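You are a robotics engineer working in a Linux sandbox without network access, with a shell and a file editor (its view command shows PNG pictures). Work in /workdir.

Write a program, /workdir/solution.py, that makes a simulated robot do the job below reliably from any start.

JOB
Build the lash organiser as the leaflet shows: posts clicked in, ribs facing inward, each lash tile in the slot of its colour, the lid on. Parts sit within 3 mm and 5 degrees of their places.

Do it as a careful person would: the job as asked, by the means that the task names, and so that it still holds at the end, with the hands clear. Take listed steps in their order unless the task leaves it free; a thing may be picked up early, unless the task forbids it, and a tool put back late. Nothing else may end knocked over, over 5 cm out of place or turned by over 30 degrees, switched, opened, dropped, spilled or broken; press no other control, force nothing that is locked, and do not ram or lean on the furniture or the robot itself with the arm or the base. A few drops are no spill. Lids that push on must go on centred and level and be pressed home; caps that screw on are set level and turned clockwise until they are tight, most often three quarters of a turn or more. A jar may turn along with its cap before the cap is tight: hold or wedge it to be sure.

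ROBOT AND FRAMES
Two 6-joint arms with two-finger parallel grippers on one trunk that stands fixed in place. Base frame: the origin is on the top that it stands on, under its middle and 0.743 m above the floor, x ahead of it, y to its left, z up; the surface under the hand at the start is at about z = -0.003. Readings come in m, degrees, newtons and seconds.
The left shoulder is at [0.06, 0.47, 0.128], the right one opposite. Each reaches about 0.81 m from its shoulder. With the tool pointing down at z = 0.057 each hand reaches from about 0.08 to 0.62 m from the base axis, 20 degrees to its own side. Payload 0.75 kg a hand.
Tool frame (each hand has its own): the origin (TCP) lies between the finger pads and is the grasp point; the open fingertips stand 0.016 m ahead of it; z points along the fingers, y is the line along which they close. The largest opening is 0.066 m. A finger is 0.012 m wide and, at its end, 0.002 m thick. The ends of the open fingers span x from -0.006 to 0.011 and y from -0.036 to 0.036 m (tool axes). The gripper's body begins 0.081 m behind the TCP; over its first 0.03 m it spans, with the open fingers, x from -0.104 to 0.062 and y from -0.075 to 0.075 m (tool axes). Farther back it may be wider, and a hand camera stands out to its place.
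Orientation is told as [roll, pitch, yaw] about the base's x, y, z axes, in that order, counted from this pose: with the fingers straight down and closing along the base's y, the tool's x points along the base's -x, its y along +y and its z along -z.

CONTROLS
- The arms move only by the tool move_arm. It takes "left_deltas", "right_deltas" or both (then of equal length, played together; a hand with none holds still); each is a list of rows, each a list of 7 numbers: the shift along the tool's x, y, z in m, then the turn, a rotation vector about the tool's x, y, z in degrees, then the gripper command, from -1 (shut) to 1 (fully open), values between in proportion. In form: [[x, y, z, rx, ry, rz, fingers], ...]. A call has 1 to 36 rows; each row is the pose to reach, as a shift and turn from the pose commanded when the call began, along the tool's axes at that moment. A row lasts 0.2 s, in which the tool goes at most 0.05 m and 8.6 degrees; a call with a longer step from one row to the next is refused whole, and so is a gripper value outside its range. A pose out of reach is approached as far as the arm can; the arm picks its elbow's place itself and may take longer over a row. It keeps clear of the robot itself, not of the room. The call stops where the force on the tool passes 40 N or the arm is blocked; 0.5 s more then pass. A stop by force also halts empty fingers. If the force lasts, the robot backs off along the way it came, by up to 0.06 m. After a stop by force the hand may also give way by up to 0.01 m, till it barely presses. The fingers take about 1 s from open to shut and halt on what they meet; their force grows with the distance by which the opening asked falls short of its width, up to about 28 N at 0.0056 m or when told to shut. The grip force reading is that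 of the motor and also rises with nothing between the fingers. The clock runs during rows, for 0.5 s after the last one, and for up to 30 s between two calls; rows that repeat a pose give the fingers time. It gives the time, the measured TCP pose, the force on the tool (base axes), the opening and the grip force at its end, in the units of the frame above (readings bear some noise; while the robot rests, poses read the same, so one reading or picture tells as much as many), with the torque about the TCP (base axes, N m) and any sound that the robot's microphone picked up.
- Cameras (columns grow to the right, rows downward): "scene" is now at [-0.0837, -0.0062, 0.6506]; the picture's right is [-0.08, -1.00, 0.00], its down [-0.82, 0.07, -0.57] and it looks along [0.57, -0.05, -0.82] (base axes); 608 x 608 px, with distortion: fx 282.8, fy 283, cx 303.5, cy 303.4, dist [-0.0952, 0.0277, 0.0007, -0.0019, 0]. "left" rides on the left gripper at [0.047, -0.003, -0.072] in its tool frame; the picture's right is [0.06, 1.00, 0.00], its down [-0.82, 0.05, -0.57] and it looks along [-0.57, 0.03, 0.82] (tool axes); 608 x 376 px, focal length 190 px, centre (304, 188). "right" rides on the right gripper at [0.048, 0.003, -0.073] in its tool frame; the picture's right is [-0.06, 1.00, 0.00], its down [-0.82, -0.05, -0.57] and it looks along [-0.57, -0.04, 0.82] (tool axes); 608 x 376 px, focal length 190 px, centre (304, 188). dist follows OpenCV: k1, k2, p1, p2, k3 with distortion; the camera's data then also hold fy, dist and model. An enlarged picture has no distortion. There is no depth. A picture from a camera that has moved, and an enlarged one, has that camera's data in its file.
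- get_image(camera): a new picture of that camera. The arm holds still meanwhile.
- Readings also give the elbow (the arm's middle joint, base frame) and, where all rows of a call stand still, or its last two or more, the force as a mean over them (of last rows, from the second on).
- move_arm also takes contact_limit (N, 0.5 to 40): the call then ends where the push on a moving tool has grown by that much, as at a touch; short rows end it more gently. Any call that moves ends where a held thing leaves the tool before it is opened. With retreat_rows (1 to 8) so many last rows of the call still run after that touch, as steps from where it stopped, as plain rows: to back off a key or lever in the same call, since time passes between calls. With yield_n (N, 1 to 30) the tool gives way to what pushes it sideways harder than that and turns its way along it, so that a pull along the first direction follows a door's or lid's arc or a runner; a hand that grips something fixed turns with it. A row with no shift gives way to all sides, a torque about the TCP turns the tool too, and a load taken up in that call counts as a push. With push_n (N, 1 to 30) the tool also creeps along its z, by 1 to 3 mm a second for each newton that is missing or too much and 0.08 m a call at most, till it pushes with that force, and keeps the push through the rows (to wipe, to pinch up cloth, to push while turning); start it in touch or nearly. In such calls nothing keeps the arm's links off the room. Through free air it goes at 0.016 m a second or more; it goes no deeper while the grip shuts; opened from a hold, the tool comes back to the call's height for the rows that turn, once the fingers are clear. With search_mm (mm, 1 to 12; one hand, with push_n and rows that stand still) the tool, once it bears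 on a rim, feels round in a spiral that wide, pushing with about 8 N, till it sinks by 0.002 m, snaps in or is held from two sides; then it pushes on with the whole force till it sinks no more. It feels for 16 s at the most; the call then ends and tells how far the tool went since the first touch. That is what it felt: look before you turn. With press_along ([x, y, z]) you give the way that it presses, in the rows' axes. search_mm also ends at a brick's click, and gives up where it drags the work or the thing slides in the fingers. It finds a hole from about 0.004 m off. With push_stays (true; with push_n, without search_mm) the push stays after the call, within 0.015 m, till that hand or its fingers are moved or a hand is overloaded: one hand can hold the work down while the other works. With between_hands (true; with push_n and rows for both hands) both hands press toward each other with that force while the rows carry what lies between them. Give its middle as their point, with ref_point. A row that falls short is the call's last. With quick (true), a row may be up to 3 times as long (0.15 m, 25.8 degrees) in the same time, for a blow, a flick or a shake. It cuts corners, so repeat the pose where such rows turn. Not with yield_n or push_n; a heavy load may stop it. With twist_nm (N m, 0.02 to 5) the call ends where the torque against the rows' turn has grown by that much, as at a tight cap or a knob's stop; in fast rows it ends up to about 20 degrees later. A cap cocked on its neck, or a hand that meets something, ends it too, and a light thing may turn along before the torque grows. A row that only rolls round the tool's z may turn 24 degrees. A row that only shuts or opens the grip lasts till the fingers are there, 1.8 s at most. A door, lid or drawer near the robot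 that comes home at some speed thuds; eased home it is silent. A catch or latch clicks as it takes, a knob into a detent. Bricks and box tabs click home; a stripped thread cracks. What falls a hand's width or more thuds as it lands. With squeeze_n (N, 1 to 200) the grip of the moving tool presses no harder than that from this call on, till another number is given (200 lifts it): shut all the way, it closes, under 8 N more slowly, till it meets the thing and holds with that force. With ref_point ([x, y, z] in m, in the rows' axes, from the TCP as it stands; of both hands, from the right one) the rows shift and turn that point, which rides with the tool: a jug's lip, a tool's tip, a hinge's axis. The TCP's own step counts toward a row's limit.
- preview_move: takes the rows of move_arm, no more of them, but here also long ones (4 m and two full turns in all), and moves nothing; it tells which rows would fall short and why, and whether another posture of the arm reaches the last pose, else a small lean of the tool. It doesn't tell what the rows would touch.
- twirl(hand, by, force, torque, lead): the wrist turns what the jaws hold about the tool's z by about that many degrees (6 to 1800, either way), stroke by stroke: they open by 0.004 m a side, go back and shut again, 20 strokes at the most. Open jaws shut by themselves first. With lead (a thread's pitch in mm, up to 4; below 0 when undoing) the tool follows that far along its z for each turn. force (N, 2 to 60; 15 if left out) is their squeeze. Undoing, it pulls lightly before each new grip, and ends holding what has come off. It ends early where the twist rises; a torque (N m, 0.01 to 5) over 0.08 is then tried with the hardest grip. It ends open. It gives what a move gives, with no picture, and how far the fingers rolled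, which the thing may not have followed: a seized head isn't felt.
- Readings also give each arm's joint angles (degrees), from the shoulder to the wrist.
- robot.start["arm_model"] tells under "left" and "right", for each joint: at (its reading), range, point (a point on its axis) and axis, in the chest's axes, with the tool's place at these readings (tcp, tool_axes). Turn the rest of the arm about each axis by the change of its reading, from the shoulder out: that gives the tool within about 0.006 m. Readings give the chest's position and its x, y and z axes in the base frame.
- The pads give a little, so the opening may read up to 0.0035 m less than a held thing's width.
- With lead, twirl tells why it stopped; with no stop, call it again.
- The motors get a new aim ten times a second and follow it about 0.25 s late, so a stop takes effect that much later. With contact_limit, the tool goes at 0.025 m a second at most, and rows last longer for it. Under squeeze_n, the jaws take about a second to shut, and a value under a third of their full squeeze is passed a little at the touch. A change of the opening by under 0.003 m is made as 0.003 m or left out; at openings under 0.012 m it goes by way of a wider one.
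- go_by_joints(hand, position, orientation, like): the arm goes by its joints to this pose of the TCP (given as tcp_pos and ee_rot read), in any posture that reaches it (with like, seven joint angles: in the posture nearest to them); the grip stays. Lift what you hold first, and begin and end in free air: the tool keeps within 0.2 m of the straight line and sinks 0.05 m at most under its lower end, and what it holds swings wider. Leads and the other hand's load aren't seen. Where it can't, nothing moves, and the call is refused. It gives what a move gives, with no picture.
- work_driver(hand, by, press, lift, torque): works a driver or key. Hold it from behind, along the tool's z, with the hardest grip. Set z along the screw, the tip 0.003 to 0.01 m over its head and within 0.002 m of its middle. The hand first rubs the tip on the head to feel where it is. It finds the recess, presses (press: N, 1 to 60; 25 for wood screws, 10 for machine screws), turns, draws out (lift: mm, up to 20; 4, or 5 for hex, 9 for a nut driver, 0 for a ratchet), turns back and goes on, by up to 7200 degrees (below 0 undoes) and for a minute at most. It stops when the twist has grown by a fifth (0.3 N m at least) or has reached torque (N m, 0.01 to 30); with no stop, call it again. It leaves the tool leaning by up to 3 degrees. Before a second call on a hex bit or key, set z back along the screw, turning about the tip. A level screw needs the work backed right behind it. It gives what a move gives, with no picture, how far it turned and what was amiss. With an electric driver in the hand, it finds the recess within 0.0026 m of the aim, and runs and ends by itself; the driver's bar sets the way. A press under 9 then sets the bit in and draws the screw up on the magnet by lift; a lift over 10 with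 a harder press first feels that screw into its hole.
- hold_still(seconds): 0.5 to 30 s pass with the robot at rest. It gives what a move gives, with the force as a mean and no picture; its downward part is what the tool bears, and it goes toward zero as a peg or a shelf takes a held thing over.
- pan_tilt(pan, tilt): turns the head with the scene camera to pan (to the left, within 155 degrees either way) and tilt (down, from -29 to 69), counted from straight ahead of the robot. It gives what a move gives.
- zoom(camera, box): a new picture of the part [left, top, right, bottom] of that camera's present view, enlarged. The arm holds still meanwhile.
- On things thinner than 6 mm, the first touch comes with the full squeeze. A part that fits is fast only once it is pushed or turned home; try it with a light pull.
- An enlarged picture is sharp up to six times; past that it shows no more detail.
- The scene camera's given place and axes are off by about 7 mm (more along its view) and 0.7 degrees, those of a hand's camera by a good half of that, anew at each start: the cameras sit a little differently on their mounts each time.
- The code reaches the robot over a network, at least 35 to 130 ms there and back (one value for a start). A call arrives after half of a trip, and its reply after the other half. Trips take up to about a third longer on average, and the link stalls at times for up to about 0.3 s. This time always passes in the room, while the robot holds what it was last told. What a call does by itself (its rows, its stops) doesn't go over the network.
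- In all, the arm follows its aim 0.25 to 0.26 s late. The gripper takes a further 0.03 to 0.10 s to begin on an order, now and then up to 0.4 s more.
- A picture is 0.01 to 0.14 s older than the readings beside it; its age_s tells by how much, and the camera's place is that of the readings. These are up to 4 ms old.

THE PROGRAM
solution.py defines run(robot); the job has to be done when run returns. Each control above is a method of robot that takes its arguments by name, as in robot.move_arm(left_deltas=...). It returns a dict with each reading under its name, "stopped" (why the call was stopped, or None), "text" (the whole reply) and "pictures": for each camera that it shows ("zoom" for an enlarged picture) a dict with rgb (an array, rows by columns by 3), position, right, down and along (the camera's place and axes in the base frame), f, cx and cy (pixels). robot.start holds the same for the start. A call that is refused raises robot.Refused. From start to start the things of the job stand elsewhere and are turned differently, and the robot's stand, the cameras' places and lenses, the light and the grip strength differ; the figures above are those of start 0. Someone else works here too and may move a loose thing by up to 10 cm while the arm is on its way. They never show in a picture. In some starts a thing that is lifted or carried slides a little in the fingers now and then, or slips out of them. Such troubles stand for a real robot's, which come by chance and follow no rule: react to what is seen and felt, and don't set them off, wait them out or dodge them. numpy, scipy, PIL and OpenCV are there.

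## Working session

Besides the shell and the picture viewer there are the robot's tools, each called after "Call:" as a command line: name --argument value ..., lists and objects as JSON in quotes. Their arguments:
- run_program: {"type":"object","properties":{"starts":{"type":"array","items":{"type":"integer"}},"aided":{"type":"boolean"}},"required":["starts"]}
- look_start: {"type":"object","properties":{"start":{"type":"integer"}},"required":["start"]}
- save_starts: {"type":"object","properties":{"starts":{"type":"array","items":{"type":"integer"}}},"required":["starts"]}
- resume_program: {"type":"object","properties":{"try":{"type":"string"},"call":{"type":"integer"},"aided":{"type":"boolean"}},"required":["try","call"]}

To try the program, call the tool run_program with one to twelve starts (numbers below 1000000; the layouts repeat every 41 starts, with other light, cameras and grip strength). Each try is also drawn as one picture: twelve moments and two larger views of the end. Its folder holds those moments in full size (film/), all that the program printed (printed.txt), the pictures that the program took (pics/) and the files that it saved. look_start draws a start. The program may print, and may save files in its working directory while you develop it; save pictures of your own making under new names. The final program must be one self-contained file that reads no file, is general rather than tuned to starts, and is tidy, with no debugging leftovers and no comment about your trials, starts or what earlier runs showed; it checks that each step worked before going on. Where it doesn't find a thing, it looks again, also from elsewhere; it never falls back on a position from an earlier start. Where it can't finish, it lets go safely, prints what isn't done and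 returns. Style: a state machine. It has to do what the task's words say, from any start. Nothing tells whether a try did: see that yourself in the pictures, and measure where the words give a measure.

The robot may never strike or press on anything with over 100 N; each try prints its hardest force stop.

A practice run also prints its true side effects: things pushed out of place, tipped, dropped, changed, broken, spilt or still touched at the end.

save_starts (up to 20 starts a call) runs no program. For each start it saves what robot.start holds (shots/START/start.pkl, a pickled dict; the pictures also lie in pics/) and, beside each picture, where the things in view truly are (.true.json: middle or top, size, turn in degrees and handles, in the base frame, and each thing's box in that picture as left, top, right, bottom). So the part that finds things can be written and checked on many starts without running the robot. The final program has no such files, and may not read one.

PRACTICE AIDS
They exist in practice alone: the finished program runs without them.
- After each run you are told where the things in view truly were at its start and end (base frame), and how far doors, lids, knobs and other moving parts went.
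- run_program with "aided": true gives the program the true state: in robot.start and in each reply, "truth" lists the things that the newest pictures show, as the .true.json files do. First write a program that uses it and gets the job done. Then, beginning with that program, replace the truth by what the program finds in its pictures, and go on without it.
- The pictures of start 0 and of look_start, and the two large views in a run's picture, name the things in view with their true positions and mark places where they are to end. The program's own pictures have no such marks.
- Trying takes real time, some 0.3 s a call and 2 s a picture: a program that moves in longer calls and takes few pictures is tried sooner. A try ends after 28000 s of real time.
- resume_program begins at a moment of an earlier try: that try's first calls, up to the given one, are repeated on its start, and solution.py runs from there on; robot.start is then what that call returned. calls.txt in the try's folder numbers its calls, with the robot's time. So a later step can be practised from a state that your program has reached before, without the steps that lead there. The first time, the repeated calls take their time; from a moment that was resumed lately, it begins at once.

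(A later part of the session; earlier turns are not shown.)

Call:
run_program --starts '[51,44,58,82,83,84,86,87,88,89,91,92]' --aided true

```text
start 51: the program ran to its end; ended at 728 s after 351 calls; force stops 0; side effects: none; picture: runs/019_start51/film.png
truly, at the start (base frame, m): organiser foot middle [0.273, -0.047, 0.007], turned -3.0 degrees; ribbed side panel middle [0.328, -0.292, 0.021], turned -90.0 degrees; end panel middle [0.242, -0.35, 0.021], turned -90.0 degrees; ribbed side panel middle [0.284, -0.292, 0.021], turned -90.0 degrees; end panel middle [0.242, -0.234, 0.021], turned -90.0 degrees; white lash tile middle [0.378, 0.297, 0.032], turned 1.0 degrees; yellow lash tile middle [0.379, 0.225, 0.032], turned 1.0 degrees; orange lash tile middle [0.376, 0.369, 0.032], turned 1.0 degrees; red lash tile middle [0.38, 0.201, 0.032], turned 1.0 degrees; pink lash tile middle [0.377, 0.321, 0.032], turned 1.0 degrees; purple lash tile middle [0.375, 0.393, 0.032], turned 1.0 degrees; blue lash tile middle [0.379, 0.249, 0.032], turned 1.0 degrees; teal lash tile middle [0.377, 0.345, 0.032], turned 1.0 degrees; green lash tile middle [0.378, 0.273, 0.032], turned 1.0 degrees; organiser lid middle [0.418, -0.293, 0.018], turned -90.0 degrees; corner post middle [0.211, 0.274, 0.009], turned 36.0 degrees
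truly, at the end (base frame, m): organiser foot middle [0.273, -0.047, 0.007], turned -3.0 degrees; ribbed side panel middle [0.328, -0.292, 0.021], turned -90.0 degrees; end panel middle [0.242, -0.35, 0.021], turned -90.0 degrees; ribbed side panel middle [0.284, -0.292, 0.021], turned -90.0 degrees; end panel middle [0.242, -0.234, 0.021], turned -90.0 degrees; white lash tile middle [0.378, 0.297, 0.032], turned 1.0 degrees; yellow lash tile middle [0.379, 0.225, 0.032], turned 1.0 degrees; orange lash tile middle [0.376, 0.369, 0.032], turned 1.0 degrees; red lash tile middle [0.38, 0.201, 0.032], turned 1.0 degrees; pink lash tile middle [0.377, 0.321, 0.032], turned 1.0 degrees; purple lash tile middle [0.375, 0.393, 0.032], turned 1.0 degrees; blue lash tile middle [0.379, 0.249, 0.032], turned 1.0 degrees; teal lash tile middle [0.377, 0.345, 0.032], turned 1.0 degrees; green lash tile middle [0.378, 0.273, 0.032], turned 1.0 degrees; organiser lid middle [0.418, -0.293, 0.018], turned -90.0 degrees; corner post middle [0.168, -0.086, 0.045], turned -93.0 degrees
pick: the left hand does not settle
pick: the left hand does not settle
pick: the left hand does not settle
pick: the left hand does not settle
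pick: the left hand does not settle
pick: the left hand does not settle
pick: the left hand does not settle
pick: the left hand does not settle
Not put in: post, side panel, side panel, end panel, end panel, white tile, yellow tile, orange tile, red tile, pink tile, purple tile, blue tile, teal tile, green tile, lid
seated 3 calls 351 real 961

start 44: the program ran to its end; ended at 1210 s after 780 calls; force stops 0; side effects: none; picture: runs/019_start44/film.png
truly, at the start (base frame, m): organiser foot middle [0.275, -0.064, 0.005], turned -27.0 degrees; ribbed side panel middle [0.351, -0.354, 0.019], turned -87.0 degrees; end panel middle [0.268, -0.417, 0.019], turned -87.0 degrees; ribbed side panel middle [0.307, -0.356, 0.019], turned -87.0 degrees; end panel middle [0.261, -0.301, 0.019], turned -87.0 degrees; white lash tile middle [0.352, 0.245, 0.03], turned 7.0 degrees; yellow lash tile middle [0.36, 0.173, 0.03], turned 7.0 degrees; orange lash tile middle [0.343, 0.316, 0.03], turned 7.0 degrees; red lash tile middle [0.363, 0.15, 0.03], turned 7.0 degrees; pink lash tile middle [0.349, 0.269, 0.03], turned 7.0 degrees; purple lash tile middle [0.341, 0.34, 0.03], turned 7.0 degrees; blue lash tile middle [0.357, 0.197, 0.03], turned 7.0 degrees; teal lash tile middle [0.346, 0.293, 0.03], turned 7.0 degrees; green lash tile middle [0.355, 0.221, 0.03], turned 7.0 degrees; organiser lid middle [0.44, -0.348, 0.016], turned -87.0 degrees; corner post middle [0.082, 0.127, 0.001], turned -68.0 degrees
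truly, at the end (base frame, m): organiser foot middle [0.247, -0.045, 0.005], turned -13.0 degrees; ribbed side panel middle [0.259, 0.007, 0.029], turned 167.0 degrees; end panel middle [0.148, -0.017, 0.029], turned 77.0 degrees; ribbed side panel middle [0.237, -0.087, 0.029], turned -13.0 degrees; end panel middle [0.348, -0.063, 0.029], turned 77.0 degrees; white lash tile middle [0.17, -0.021, 0.04], turned 77.0 degrees; yellow lash tile middle [0.19, -0.025, 0.04], turned 77.0 degrees; orange lash tile middle [0.209, -0.031, 0.04], turned -103.0 degrees; red lash tile middle [0.229, -0.035, 0.04], turned 77.0 degrees; pink lash tile middle [0.249, -0.039, 0.04], turned 77.0 degrees; purple lash tile middle [0.268, -0.044, 0.04], turned -103.0 degrees; blue lash tile middle [0.287, -0.049, 0.04], turned 77.0 degrees; teal lash tile middle [0.306, -0.052, 0.04], turned 77.0 degrees; green lash tile middle [0.326, -0.057, 0.04], turned 77.0 degrees; organiser lid middle [0.248, -0.04, 0.085], turned 167.0 degrees; corner post middle [0.138, -0.066, 0.042], turned -104.0 degrees
The organiser is built.
seated 18 calls 780 real 2007

start 58: the program ran to its end; ended at 1224 s after 805 calls; force stops 0; side effects: none; picture: runs/019_start58/film.png
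truly, at the start (base frame, m): organiser foot middle [0.346, -0.068, 0.003], turned 9.0 degrees; ribbed side panel middle [0.316, -0.393, 0.017], turned -94.0 degrees; end panel middle [0.226, -0.444, 0.017], turned -94.0 degrees; ribbed side panel middle [0.272, -0.389, 0.017], turned -94.0 degrees; end panel middle [0.234, -0.328, 0.017], turned -94.0 degrees; white lash tile middle [0.431, 0.217, 0.028], turned -7.0 degrees; yellow lash tile middle [0.422, 0.146, 0.028], turned -7.0 degrees; orange lash tile middle [0.439, 0.289, 0.028], turned -7.0 degrees; red lash tile middle [0.419, 0.122, 0.028], turned -7.0 degrees; pink lash tile middle [0.434, 0.241, 0.028], turned -7.0 degrees; purple lash tile middle [0.442, 0.313, 0.028], turned -7.0 degrees; blue lash tile middle [0.425, 0.17, 0.028], turned -7.0 degrees; teal lash tile middle [0.437, 0.265, 0.028], turned -7.0 degrees; green lash tile middle [0.428, 0.194, 0.028], turned -7.0 degrees; organiser lid middle [0.405, -0.399, 0.014], turned -94.0 degrees; corner post middle [0.198, 0.165, -0.001], turned 48.0 degrees
truly, at the end (base frame, m): organiser foot middle [0.336, -0.063, 0.003], turned 11.0 degrees; ribbed side panel middle [0.326, -0.01, 0.027], turned -169.0 degrees; end panel middle [0.235, -0.077, 0.027], turned 100.0 degrees; ribbed side panel middle [0.344, -0.105, 0.027], turned 11.0 degrees; end panel middle [0.435, -0.039, 0.027], turned 101.0 degrees; white lash tile middle [0.256, -0.071, 0.038], turned -79.0 degrees; yellow lash tile middle [0.276, -0.069, 0.038], turned -79.0 degrees; orange lash tile middle [0.295, -0.064, 0.038], turned -79.0 degrees; red lash tile middle [0.315, -0.061, 0.038], turned -79.0 degrees; pink lash tile middle [0.335, -0.058, 0.038], turned -79.0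 degrees; purple lash tile middle [0.355, -0.055, 0.038], turned -79.0 degrees; blue lash tile middle [0.374, -0.051, 0.038], turned -79.0 degrees; teal lash tile middle [0.394, -0.045, 0.038], turned -79.0 degrees; green lash tile middle [0.414, -0.042, 0.038], turned -79.0 degrees; organiser lid middle [0.335, -0.058, 0.083], turned 11.0 degrees; corner post middle [0.244, -0.126, 0.041], turned -79.0 degrees
pick: the post is not where it was
The organiser is built.
seated 18 calls 805 real 1971

start 82: the program ran to its end; ended at 1274 s after 792 calls; force stops 0; side effects: none; picture: runs/019_start82/film.png
truly, at the start (base frame, m): organiser foot middle [0.358, -0.02, 0.01], turned -12.0 degrees; ribbed side panel middle [0.366, -0.345, 0.024], turned -87.0 degrees; end panel middle [0.283, -0.408, 0.024], turned -87.0 degrees; ribbed side panel middle [0.322, -0.347, 0.024], turned -87.0 degrees; end panel middle [0.277, -0.292, 0.024], turned -87.0 degrees; white lash tile middle [0.399, 0.238, 0.035], turned 3.0 degrees; yellow lash tile middle [0.404, 0.166, 0.035], turned 3.0 degrees; orange lash tile middle [0.395, 0.31, 0.035], turned 3.0 degrees; red lash tile middle [0.405, 0.142, 0.035], turned 3.0 degrees; pink lash tile middle [0.398, 0.262, 0.035], turned 3.0 degrees; purple lash tile middle [0.394, 0.334, 0.035], turned 3.0 degrees; blue lash tile middle [0.402, 0.19, 0.035], turned 3.0 degrees; teal lash tile middle [0.397, 0.286, 0.035], turned 3.0 degrees; green lash tile middle [0.401, 0.214, 0.035], turned 3.0 degrees; organiser lid middle [0.456, -0.34, 0.021], turned -87.0 degrees; corner post middle [0.127, 0.304, 0.006], turned 44.0 degrees
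truly, at the end (base frame, m): organiser foot middle [0.275, -0.04, 0.01], turned 22.0 degrees; ribbed side panel middle [0.254, 0.01, 0.034], turned -158.0 degrees; end panel middle [0.178, -0.074, 0.034], turned -68.0 degrees; ribbed side panel middle [0.291, -0.079, 0.034], turned 22.0 degrees; end panel middle [0.367, 0.004, 0.034], turned 112.0 degrees; white lash tile middle [0.199, -0.065, 0.045], turned -68.0 degrees; yellow lash tile middle [0.216, -0.057, 0.045], turned 112.0 degrees; orange lash tile middle [0.235, -0.049, 0.045], turned -68.0 degrees; red lash tile middle [0.254, -0.042, 0.045], turned -68.0 degrees; pink lash tile middle [0.273, -0.036, 0.045], turned -68.0 degrees; purple lash tile middle [0.291, -0.028, 0.045], turned -68.0 degrees; blue lash tile middle [0.309, -0.019, 0.045], turned 112.0 degrees; teal lash tile middle [0.329, -0.013, 0.045], turned -68.0 degrees; green lash tile middle [0.347, -0.005, 0.045], turned 112.0 degrees; organiser lid middle [0.272, -0.035, 0.09], turned 22.0 degrees; corner post middle [0.386, -0.042, 0.048], turned 112.0 degrees
The organiser is built.
seated 18 calls 792 real 2033

start 83: the program ran to its end; ended at 1280 s after 843 calls; force stops 0; side effects: none; picture: runs/019_start83/film.png
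truly, at the start (base frame, m): organiser foot middle [0.305, -0.01, 0.009], turned 117.0 degrees; ribbed side panel middle [0.333, -0.322, 0.023], turned -87.0 degrees; end panel middle [0.25, -0.384, 0.023], turned -87.0 degrees; ribbed side panel middle [0.289, -0.324, 0.023], turned -87.0 degrees; end panel middle [0.245, -0.268, 0.023], turned -87.0 degrees; white lash tile middle [0.396, 0.279, 0.034], turned 1.0 degrees; yellow lash tile middle [0.396, 0.207, 0.034], turned 1.0 degrees; orange lash tile middle [0.395, 0.351, 0.034], turned 1.0 degrees; red lash tile middle [0.397, 0.183, 0.034], turned 1.0 degrees; pink lash tile middle [0.395, 0.303, 0.034], turned 1.0 degrees; purple lash tile middle [0.394, 0.375, 0.034], turned 1.0 degrees; blue lash tile middle [0.396, 0.231, 0.034], turned 1.0 degrees; teal lash tile middle [0.395, 0.327, 0.034], turned 1.0 degrees; green lash tile middle [0.396, 0.255, 0.034], turned 1.0 degrees; organiser lid middle [0.423, -0.318, 0.02], turned -87.0 degrees; corner post middle [0.197, 0.233, 0.005], turned -97.0 degrees
truly, at the end (base frame, m): organiser foot middle [0.287, -0.03, 0.009], turned 177.0 degrees; ribbed side panel middle [0.29, 0.013, 0.033], turned 177.0 degrees; end panel middle [0.185, -0.03, 0.033], turned 87.0 degrees; ribbed side panel middle [0.284, -0.084, 0.033], turned -3.0 degrees; end panel middle [0.388, -0.041, 0.033], turned 87.0 degrees; white lash tile middle [0.366, -0.04, 0.044], turned -93.0 degrees; yellow lash tile middle [0.346, -0.039, 0.044], turned 87.0 degrees; orange lash tile middle [0.326, -0.038, 0.044], turned -93.0 degrees; red lash tile middle [0.306, -0.037, 0.044], turned 87.0 degrees; pink lash tile middle [0.286, -0.036, 0.044], turned -93.0 degrees; purple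 lash tile middle [0.266, -0.034, 0.044], turned -93.0 degrees; blue lash tile middle [0.246, -0.034, 0.044], turned -93.0 degrees; teal lash tile middle [0.226, -0.033, 0.044], turned -93.0 degrees; green lash tile middle [0.207, -0.032, 0.044], turned -93.0 degrees; organiser lid middle [0.286, -0.035, 0.089], turned -3.0 degrees; corner post middle [0.182, -0.08, 0.047], turned -93.0 degrees
The organiser is built.
seated 18 calls 843 real 2085

start 84: the program ran to its end; ended at 1354 s after 863 calls; force stops 0; side effects: none; picture: runs/019_start84/film.png
truly, at the start (base frame, m): organiser foot middle [0.307, 0.017, 0.005], turned -98.0 degrees; ribbed side panel middle [0.339, -0.308, 0.019], turned -88.0 degrees; end panel middle [0.255, -0.369, 0.019], turned -88.0 degrees; ribbed side panel middle [0.295, -0.31, 0.019], turned -88.0 degrees; end panel middle [0.251, -0.253, 0.019], turned -88.0 degrees; white lash tile middle [0.377, 0.314, 0.03], turned 3.0 degrees; yellow lash tile middle [0.38, 0.242, 0.03], turned 3.0 degrees; orange lash tile middle [0.374, 0.386, 0.03], turned 3.0 degrees; red lash tile middle [0.381, 0.218, 0.03], turned 3.0 degrees; pink lash tile middle [0.376, 0.338, 0.03], turned 3.0 degrees; purple lash tile middle [0.373, 0.41, 0.03], turned 3.0 degrees; blue lash tile middle [0.379, 0.266, 0.03], turned 3.0 degrees; teal lash tile middle [0.375, 0.362, 0.03], turned 3.0 degrees; green lash tile middle [0.378, 0.29, 0.03], turned 3.0 degrees; organiser lid middle [0.429, -0.305, 0.016], turned -88.0 degrees; corner post middle [0.216, 0.368, 0.007], turned -20.0 degrees
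truly, at the end (base frame, m): organiser foot middle [0.25, -0.015, 0.005], turned -150.0 degrees; ribbed side panel middle [0.228, 0.023, 0.029], turned -150.0 degrees; end panel middle [0.166, -0.071, 0.029], turned -59.0 degrees; ribbed side panel middle [0.277, -0.061, 0.029], turned 30.0 degrees; end panel middle [0.341, 0.033, 0.029], turned 121.0 degrees; white lash tile middle [0.321, 0.022, 0.04], turned -60.0 degrees; yellow lash tile middle [0.303, 0.012, 0.04], turned 121.0 degrees; orange lash tile middle [0.286, 0.002, 0.04], turned -59.0 degrees; red lash tile middle [0.27, -0.009, 0.04], turned 120.0 degrees; pink lash tile middle [0.252, -0.018, 0.04], turned -60.0 degrees; purple lash tile middle [0.236, -0.03, 0.04], turned -60.0 degrees; blue lash tile middle [0.218, -0.04, 0.04], turned -59.0 degrees; teal lash tile middle [0.201, -0.049, 0.04], turned -59.0 degrees; green lash tile middle [0.183, -0.059, 0.04], turned -60.0 degrees; organiser lid middle [0.253, -0.019, 0.085], turned 31.0 degrees; corner post middle [0.316, 0.076, 0.043], turned 121.0 degrees
pick: the fingers did not get hold
The organiser is built.
seated 18 calls 863 real 2161

start 86: the program ran to its end; ended at 1338 s after 849 calls; force stops 0; side effects: none; picture: runs/019_start86/film.png
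truly, at the start (base frame, m): organiser foot middle [0.374, -0.02, 0.004], turned 95.0 degrees; ribbed side panel middle [0.333, -0.35, 0.018], turned -88.0 degrees; end panel middle [0.248, -0.411, 0.018], turned -88.0 degrees; ribbed side panel middle [0.289, -0.351, 0.018], turned -88.0 degrees; end panel middle [0.245, -0.295, 0.018], turned -88.0 degrees; white lash tile middle [0.383, 0.272, 0.029], turned 2.0 degrees; yellow lash tile middle [0.385, 0.2, 0.029], turned 2.0 degrees; orange lash tile middle [0.38, 0.344, 0.029], turned 2.0 degrees; red lash tile middle [0.386, 0.176, 0.029], turned 2.0 degrees; pink lash tile middle [0.382, 0.296, 0.029], turned 2.0 degrees; purple lash tile middle [0.379, 0.368, 0.029], turned 2.0 degrees; blue lash tile middle [0.384, 0.224, 0.029], turned 2.0 degrees; teal lash tile middle [0.381, 0.32, 0.029], turned 2.0 degrees; green lash tile middle [0.383, 0.248, 0.029], turned 2.0 degrees; organiser lid middle [0.423, -0.348, 0.015], turned -88.0 degrees; corner post middle [0.223, 0.223, 0.006], turned -28.0 degrees
truly, at the end (base frame, m): organiser foot middle [0.253, -0.059, 0.004], turned 35.0 degrees; ribbed side panel middle [0.222, -0.015, 0.028], turned -145.0 degrees; end panel middle [0.166, -0.114, 0.028], turned -55.0 degrees; ribbed side panel middle [0.277, -0.094, 0.028], turned 35.0 degrees; end panel middle [0.333, 0.005, 0.028], turned 125.0 degrees; white lash tile middle [0.185, -0.101, 0.039], turned -55.0 degrees; yellow lash tile middle [0.201, -0.089, 0.039], turned 125.0 degrees; orange lash tile middle [0.217, -0.078, 0.039], turned -55.0 degrees; red lash tile middle [0.233, -0.066, 0.039], turned 125.0 degrees; pink lash tile middle [0.249, -0.053, 0.039], turned -55.0 degrees;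 purple lash tile middle [0.265, -0.043, 0.039], turned -55.0 degrees; blue lash tile middle [0.282, -0.031, 0.039], turned 125.0 degrees; teal lash tile middle [0.299, -0.019, 0.039], turned -55.0 degrees; green lash tile middle [0.315, -0.008, 0.039], turned -55.0 degrees; organiser lid middle [0.249, -0.054, 0.084], turned 35.0 degrees; corner post middle [0.304, 0.045, 0.042], turned -144.0 degrees
pick: the post is not where it was
carry: the post has slipped out
The organiser is built.
seated 18 calls 849 real 2135

start 87: the program ran to its end; ended at 1347 s after 814 calls; force stops 0; side effects: none; picture: runs/019_start87/film.png
truly, at the start (base frame, m): organiser foot middle [0.316, -0.078, 0.007], turned 17.0 degrees; ribbed side panel middle [0.308, -0.367, 0.021], turned -95.0 degrees; end panel middle [0.217, -0.417, 0.021], turned -95.0 degrees; ribbed side panel middle [0.265, -0.363, 0.021], turned -95.0 degrees; end panel middle [0.228, -0.301, 0.021], turned -95.0 degrees; white lash tile middle [0.394, 0.227, 0.032], turned -2.0 degrees; yellow lash tile middle [0.392, 0.155, 0.032], turned -2.0 degrees; orange lash tile middle [0.396, 0.299, 0.032], turned -2.0 degrees; red lash tile middle [0.392, 0.131, 0.032], turned -2.0 degrees; pink lash tile middle [0.395, 0.251, 0.032], turned -2.0 degrees; purple lash tile middle [0.397, 0.323, 0.032], turned -2.0 degrees; blue lash tile middle [0.393, 0.179, 0.032], turned -2.0 degrees; teal lash tile middle [0.396, 0.275, 0.032], turned -2.0 degrees; green lash tile middle [0.394, 0.203, 0.032], turned -2.0 degrees; organiser lid middle [0.398, -0.376, 0.018], turned -95.0 degrees; corner post middle [0.088, 0.125, 0.003], turned -74.0 degrees
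truly, at the end (base frame, m): organiser foot middle [0.315, -0.078, 0.007], turned 17.0 degrees; ribbed side panel middle [0.299, -0.027, 0.031], turned -163.0 degrees; end panel middle [0.216, -0.104, 0.031], turned -73.0 degrees; ribbed side panel middle [0.327, -0.12, 0.031], turned 17.0 degrees; end panel middle [0.411, -0.044, 0.031], turned 107.0 degrees; white lash tile middle [0.237, -0.097, 0.042], turned -73.0 degrees; yellow lash tile middle [0.257, -0.092, 0.042], turned -73.0 degrees; orange lash tile middle [0.275, -0.084, 0.042], turned -73.0 degrees; red lash tile middle [0.294, -0.078, 0.042], turned -73.0 degrees; pink lash tile middle [0.313, -0.072, 0.042], turned -73.0 degrees; purple lash tile middle [0.332, -0.066, 0.042], turned -73.0 degrees; blue lash tile middle [0.352, -0.06, 0.042], turned -73.0 degrees; teal lash tile middle [0.371, -0.054, 0.042], turned -73.0 degrees; green lash tile middle [0.39, -0.049, 0.042], turned -73.0 degrees; organiser lid middle [0.313, -0.074, 0.087], turned 17.0 degrees; corner post middle [0.426, -0.091, 0.044], turned -163.0 degrees
The organiser is built.
seated 18 calls 814 real 2197

start 88: the program ran to its end; ended at 1407 s after 878 calls; force stops 0; side effects: none; picture: runs/019_start88/film.png
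truly, at the start (base frame, m): organiser foot middle [0.276, -0.064, 0.006], turned 166.0 degrees; ribbed side panel middle [0.302, -0.353, 0.02], turned -91.0 degrees; end panel middle [0.215, -0.409, 0.02], turned -91.0 degrees; ribbed side panel middle [0.258, -0.352, 0.02], turned -91.0 degrees; end panel middle [0.217, -0.293, 0.02], turned -91.0 degrees; white lash tile middle [0.368, 0.237, 0.031], turned -1.0 degrees; yellow lash tile middle [0.367, 0.165, 0.031], turned -1.0 degrees; orange lash tile middle [0.368, 0.309, 0.031], turned -1.0 degrees; red lash tile middle [0.367, 0.141, 0.031], turned -1.0 degrees; pink lash tile middle [0.368, 0.261, 0.031], turned -1.0 degrees; purple lash tile middle [0.369, 0.333, 0.031], turned -1.0 degrees; blue lash tile middle [0.367, 0.189, 0.031], turned -1.0 degrees; teal lash tile middle [0.368, 0.285, 0.031], turned -1.0 degrees; green lash tile middle [0.367, 0.213, 0.031], turned -1.0 degrees; organiser lid middle [0.392, -0.354, 0.017], turned -91.0 degrees; corner post middle [0.153, 0.125, 0.002], turned 72.0 degrees
truly, at the end (base frame, m): organiser foot middle [0.24, -0.064, 0.006], turned -179.0 degrees; ribbed side panel middle [0.239, -0.021, 0.03], turned -179.0 degrees; end panel middle [0.137, -0.071, 0.03], turned -89.0 degrees; ribbed side panel middle [0.241, -0.117, 0.03], turned 1.0 degrees; end panel middle [0.342, -0.068, 0.03], turned 91.0 degrees; white lash tile middle [0.32, -0.067, 0.041], turned 91.0 degrees; yellow lash tile middle [0.299, -0.067, 0.041], turned -89.0 degrees; orange lash tile middle [0.279, -0.067, 0.041], turned -89.0 degrees; red lash tile middle [0.259, -0.067, 0.041], turned 91.0 degrees; pink lash tile middle [0.239, -0.067, 0.041], turned -89.0 degrees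; purple lash tile middle [0.219, -0.068, 0.041], turned -89.0 degrees; blue lash tile middle [0.199, -0.068, 0.041], turned 91.0 degrees; teal lash tile middle [0.18, -0.069, 0.041], turned -89.0 degrees; green lash tile middle [0.16, -0.069, 0.041], turned 91.0 degrees; organiser lid middle [0.239, -0.068, 0.086], turned -179.0 degrees; corner post middle [0.139, -0.121, 0.043], turned 1.0 degrees
drag: the foot is not where it was
The organiser is built.
seated 18 calls 878 real 2270

start 89: the program ran to its end; ended at 1245 s after 788 calls; force stops 0; side effects: none; picture: runs/019_start89/film.png
truly, at the start (base frame, m): organiser foot middle [0.278, -0.049, 0.01], turned 73.0 degrees; ribbed side panel middle [0.294, -0.328, 0.024], turned -96.0 degrees; end panel middle [0.203, -0.378, 0.024], turned -96.0 degrees; ribbed side panel middle [0.251, -0.324, 0.024], turned -96.0 degrees; end panel middle [0.214, -0.262, 0.024], turned -96.0 degrees; white lash tile middle [0.418, 0.242, 0.035], turned -6.0 degrees; yellow lash tile middle [0.411, 0.171, 0.035], turned -6.0 degrees; orange lash tile middle [0.425, 0.314, 0.035], turned -6.0 degrees; red lash tile middle [0.408, 0.147, 0.035], turned -6.0 degrees; pink lash tile middle [0.42, 0.266, 0.035], turned -6.0 degrees; purple lash tile middle [0.427, 0.338, 0.035], turned -6.0 degrees; blue lash tile middle [0.413, 0.194, 0.035], turned -6.0 degrees; teal lash tile middle [0.422, 0.29, 0.035], turned -6.0 degrees; green lash tile middle [0.415, 0.218, 0.035], turned -6.0 degrees; organiser lid middle [0.384, -0.337, 0.021], turned -96.0 degrees; corner post middle [0.108, 0.273, 0.006], turned 155.0 degrees
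truly, at the end (base frame, m): organiser foot middle [0.238, -0.034, 0.01], turned 26.0 degrees; ribbed side panel middle [0.214, 0.013, 0.034], turned -154.0 degrees; end panel middle [0.144, -0.074, 0.034], turned 116.0 degrees; ribbed side panel middle [0.257, -0.073, 0.034], turned 26.0 degrees; end panel middle [0.327, 0.014, 0.034], turned 116.0 degrees; white lash tile middle [0.163, -0.064, 0.045], turned -64.0 degrees; yellow lash tile middle [0.182, -0.056, 0.045], turned -64.0 degrees; orange lash tile middle [0.2, -0.048, 0.045], turned -64.0 degrees; red lash tile middle [0.218, -0.038, 0.045], turned -64.0 degrees; pink lash tile middle [0.236, -0.03, 0.045], turned -64.0 degrees; purple lash tile middle [0.254, -0.021, 0.045], turned -64.0 degrees; blue lash tile middle [0.272, -0.012, 0.045], turned -64.0 degrees; teal lash tile middle [0.289, -0.004, 0.045], turned -64.0 degrees; green lash tile middle [0.308, 0.005, 0.045], turned -64.0 degrees; organiser lid middle [0.235, -0.03, 0.09], turned 26.0 degrees; corner post middle [0.349, -0.03, 0.048], turned -154.0 degrees
The organiser is built.
seated 18 calls 788 real 1958

start 91: the program ran to its end; ended at 1272 s after 803 calls; force stops 0; side effects: none; picture: runs/019_start91/film.png
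truly, at the start (base frame, m): organiser foot middle [0.329, -0.031, 0.013], turned 26.0 degrees; ribbed side panel middle [0.336, -0.342, 0.027], turned -92.0 degrees; end panel middle [0.248, -0.397, 0.027], turned -92.0 degrees; ribbed side panel middle [0.292, -0.34, 0.027], turned -92.0 degrees; end panel middle [0.252, -0.281, 0.027], turned -92.0 degrees; white lash tile middle [0.426, 0.235, 0.038], turned -2.0 degrees; yellow lash tile middle [0.423, 0.163, 0.038], turned -2.0 degrees; orange lash tile middle [0.429, 0.307, 0.038], turned -2.0 degrees; red lash tile middle [0.422, 0.139, 0.038], turned -2.0 degrees; pink lash tile middle [0.427, 0.259, 0.038], turned -2.0 degrees; purple lash tile middle [0.43, 0.331, 0.038], turned -2.0 degrees; blue lash tile middle [0.424, 0.187, 0.038], turned -2.0 degrees; teal lash tile middle [0.428, 0.283, 0.038], turned -2.0 degrees; green lash tile middle [0.425, 0.211, 0.038], turned -2.0 degrees; organiser lid middle [0.426, -0.346, 0.024], turned -92.0 degrees; corner post middle [0.19, 0.206, 0.009], turned -178.0 degrees
truly, at the end (base frame, m): organiser foot middle [0.292, -0.032, 0.013], turned 7.0 degrees; ribbed side panel middle [0.286, 0.021, 0.037], turned -173.0 degrees; end panel middle [0.191, -0.039, 0.037], turned 97.0 degrees; ribbed side panel middle [0.297, -0.075, 0.037], turned 7.0 degrees; end panel middle [0.392, -0.014, 0.037], turned 97.0 degrees; white lash tile middle [0.212, -0.036, 0.048], turned -83.0 degrees; yellow lash tile middle [0.232, -0.035, 0.048], turned -83.0 degrees; orange lash tile middle [0.252, -0.031, 0.048], turned -83.0 degrees; red lash tile middle [0.271, -0.029, 0.048], turned -83.0 degrees; pink lash tile middle [0.291, -0.026, 0.048], turned -83.0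 degrees; purple lash tile middle [0.311, -0.023, 0.048], turned -83.0 degrees; blue lash tile middle [0.331, -0.022, 0.048], turned -83.0 degrees; teal lash tile middle [0.351, -0.018, 0.048], turned -83.0 degrees; green lash tile middle [0.371, -0.017, 0.048], turned -83.0 degrees; organiser lid middle [0.291, -0.026, 0.093], turned -173.0 degrees; corner post middle [0.197, -0.089, 0.05], turned -83.0 degrees
carry: the lid has slipped out
The organiser is built.
seated 18 calls 803 real 2023

start 92: the program ran to its end; ended at 693 s after 394 calls; force stops 0; side effects: nude palette was pushed out of place; picture: runs/019_start92/film.png
truly, at the start (base frame, m): organiser foot middle [0.273, -0.047, 0.01], turned -3.0 degrees; ribbed side panel middle [0.328, -0.292, 0.024], turned -90.0 degrees; end panel middle [0.242, -0.35, 0.024], turned -90.0 degrees; ribbed side panel middle [0.284, -0.292, 0.024], turned -90.0 degrees; end panel middle [0.242, -0.234, 0.024], turned -90.0 degrees; white lash tile middle [0.378, 0.297, 0.035], turned 1.0 degrees; yellow lash tile middle [0.379, 0.225, 0.035], turned 1.0 degrees; orange lash tile middle [0.376, 0.369, 0.035], turned 1.0 degrees; red lash tile middle [0.38, 0.201, 0.035], turned 1.0 degrees; pink lash tile middle [0.377, 0.321, 0.035], turned 1.0 degrees; purple lash tile middle [0.375, 0.393, 0.035], turned 1.0 degrees; blue lash tile middle [0.379, 0.249, 0.035], turned 1.0 degrees; teal lash tile middle [0.377, 0.345, 0.035], turned 1.0 degrees; green lash tile middle [0.378, 0.273, 0.035], turned 1.0 degrees; organiser lid middle [0.418, -0.293, 0.021], turned -90.0 degrees; corner post middle [0.211, 0.274, 0.012], turned 36.0 degrees
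truly, at the end (base frame, m): organiser foot middle [0.273, -0.047, 0.01], turned -3.0 degrees; ribbed side panel middle [0.328, -0.292, 0.024], turned -90.0 degrees; end panel middle [0.242, -0.35, 0.024], turned -90.0 degrees; ribbed side panel middle [0.284, -0.292, 0.024], turned -90.0 degrees; end panel middle [0.242, -0.234, 0.024], turned -90.0 degrees; white lash tile middle [0.378, 0.297, 0.035], turned 1.0 degrees; yellow lash tile middle [0.379, 0.225, 0.035], turned 1.0 degrees; orange lash tile middle [0.376, 0.369, 0.035], turned 1.0 degrees; red lash tile middle [0.38, 0.201, 0.035], turned 1.0 degrees; pink lash tile middle [0.377, 0.321, 0.035], turned 1.0 degrees; purple lash tile middle [0.375, 0.393, 0.035], turned 1.0 degrees; blue lash tile middle [0.379, 0.249, 0.035], turned 1.0 degrees; teal lash tile middle [0.377, 0.345, 0.035], turned 1.0 degrees; green lash tile middle [0.378, 0.273, 0.035], turned 1.0 degrees; organiser lid middle [0.418, -0.293, 0.021], turned -90.0 degrees; corner post middle [0.169, -0.086, 0.047], turned -93.0 degrees
carry: the post has slipped out
carry: the post has slipped out
pick: the post is not where it was
pick: the post is not where it was
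pick: the left hand does not settle
pick: the post is not where it was
pick: the post is not where it was
pick: the post is not where it was
pick: the post is not where it was
recover: out of the right arm's reach
recover: out of the right arm's reach
recover: out of the right arm's reach
recover: out of the right arm's reach
recover: out of the right arm's reach
recover: out of the right arm's reach
Not put in: post, post, side panel, side panel, end panel, end panel, white tile, yellow tile, orange tile, red tile, pink tile, purple tile, blue tile, teal tile, green tile, lid
seated 2 calls 394 real 1009
```

```bash
cd /workdir && ls && wc -l src/* && ./sm 019
```

```text
build.py
exp
lg
mont.py
pics
runs
shots
sm
solution.py
src
src_013
src_014
src_016
start0
v
  110 src/00_head.py
  211 src/10_shapes.py
  331 src/20_vision.py
  273 src/30_arm.py
  140 src/40_parts.py
  214 src/50_bench.py
  193 src/60_plans.py
  392 src/70_job.py
 1864 total
019_start44: [32]D [127]H [179]H [778]finish 
019_start51: [76]H [153]('the left hand does not settle') [173]found [180]('the left hand does not settle') [200]found [207]('the left hand does not settle') [227]found [234]('the left hand does not settle') [254]found [261]('the left hand does not settle') [281]found [288]('the left hand does not settle') [308]found [316]('the left hand does not settle') [336]found [343]('the left hand does not settle') [344]finish 
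019_start58: [32]D [109]H [181]('the post is not where it was') [196]found [207]H [466]B [802]finish 
019_start82: [32]D [55]D [124]H [716]B [789]finish 
019_start83: [32]D [49]D [142]H [198]H [722]B [840]finish 
019_start84: [32]D [52]D [71](right hand): the held thing left the tool [121]('the fingers did not get hold') [138]found [151]H [201]H [255]H [362]B [376]B [860]finish 
019_start86: [32]D [60]('the post is not where it was') [76]found [81]FLIP [91](left hand): the held thing left the tool [91]('the post has slipped out') [111]found [157]H [287]B [301]B [846]finish 
019_start87: [46]H [100]H [154]H [206]H [811]finish 
019_start88: [32]D [36]('the foot is not where it was') [43]D [138]H [191]H [373]H [393]H [412]H [876]finish 
019_start89: [32]D [53]D [83]H [134]H [785]finish 
019_start91: [32]D [96]H [174]H [731](right hand): the held thing left the tool [731]('the lid has slipped out') [753]found [800]finish 
019_start92: [44](left hand): the held thing left the tool [44]('the post has slipped out') [64]found [111](left hand): the held thing left the tool [111]('the post has slipped out') [131]- [138]- [146]- [154]- [162]- [170]- [178]- [186]found [189]('the post is not where it was') [204]- [211]found [215]('the post is not where it was') [231]- [238]found [249]H [293]('the left hand does not settle') [313]found [317]('the post is not where it was') [333]- [340]found [343]('the post is not where it was') [358]- [365]found [368]('the post is not where it was') [383]- [390]found [394]('the post is not where it was') [394]("out of the right arm's reach") [394]("out of the right arm's reach") [394]("out of the right arm's reach") [394]("out of the right arm's reach") [394]("out of the right arm's reach") [394]("out of the right arm's reach") 
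```

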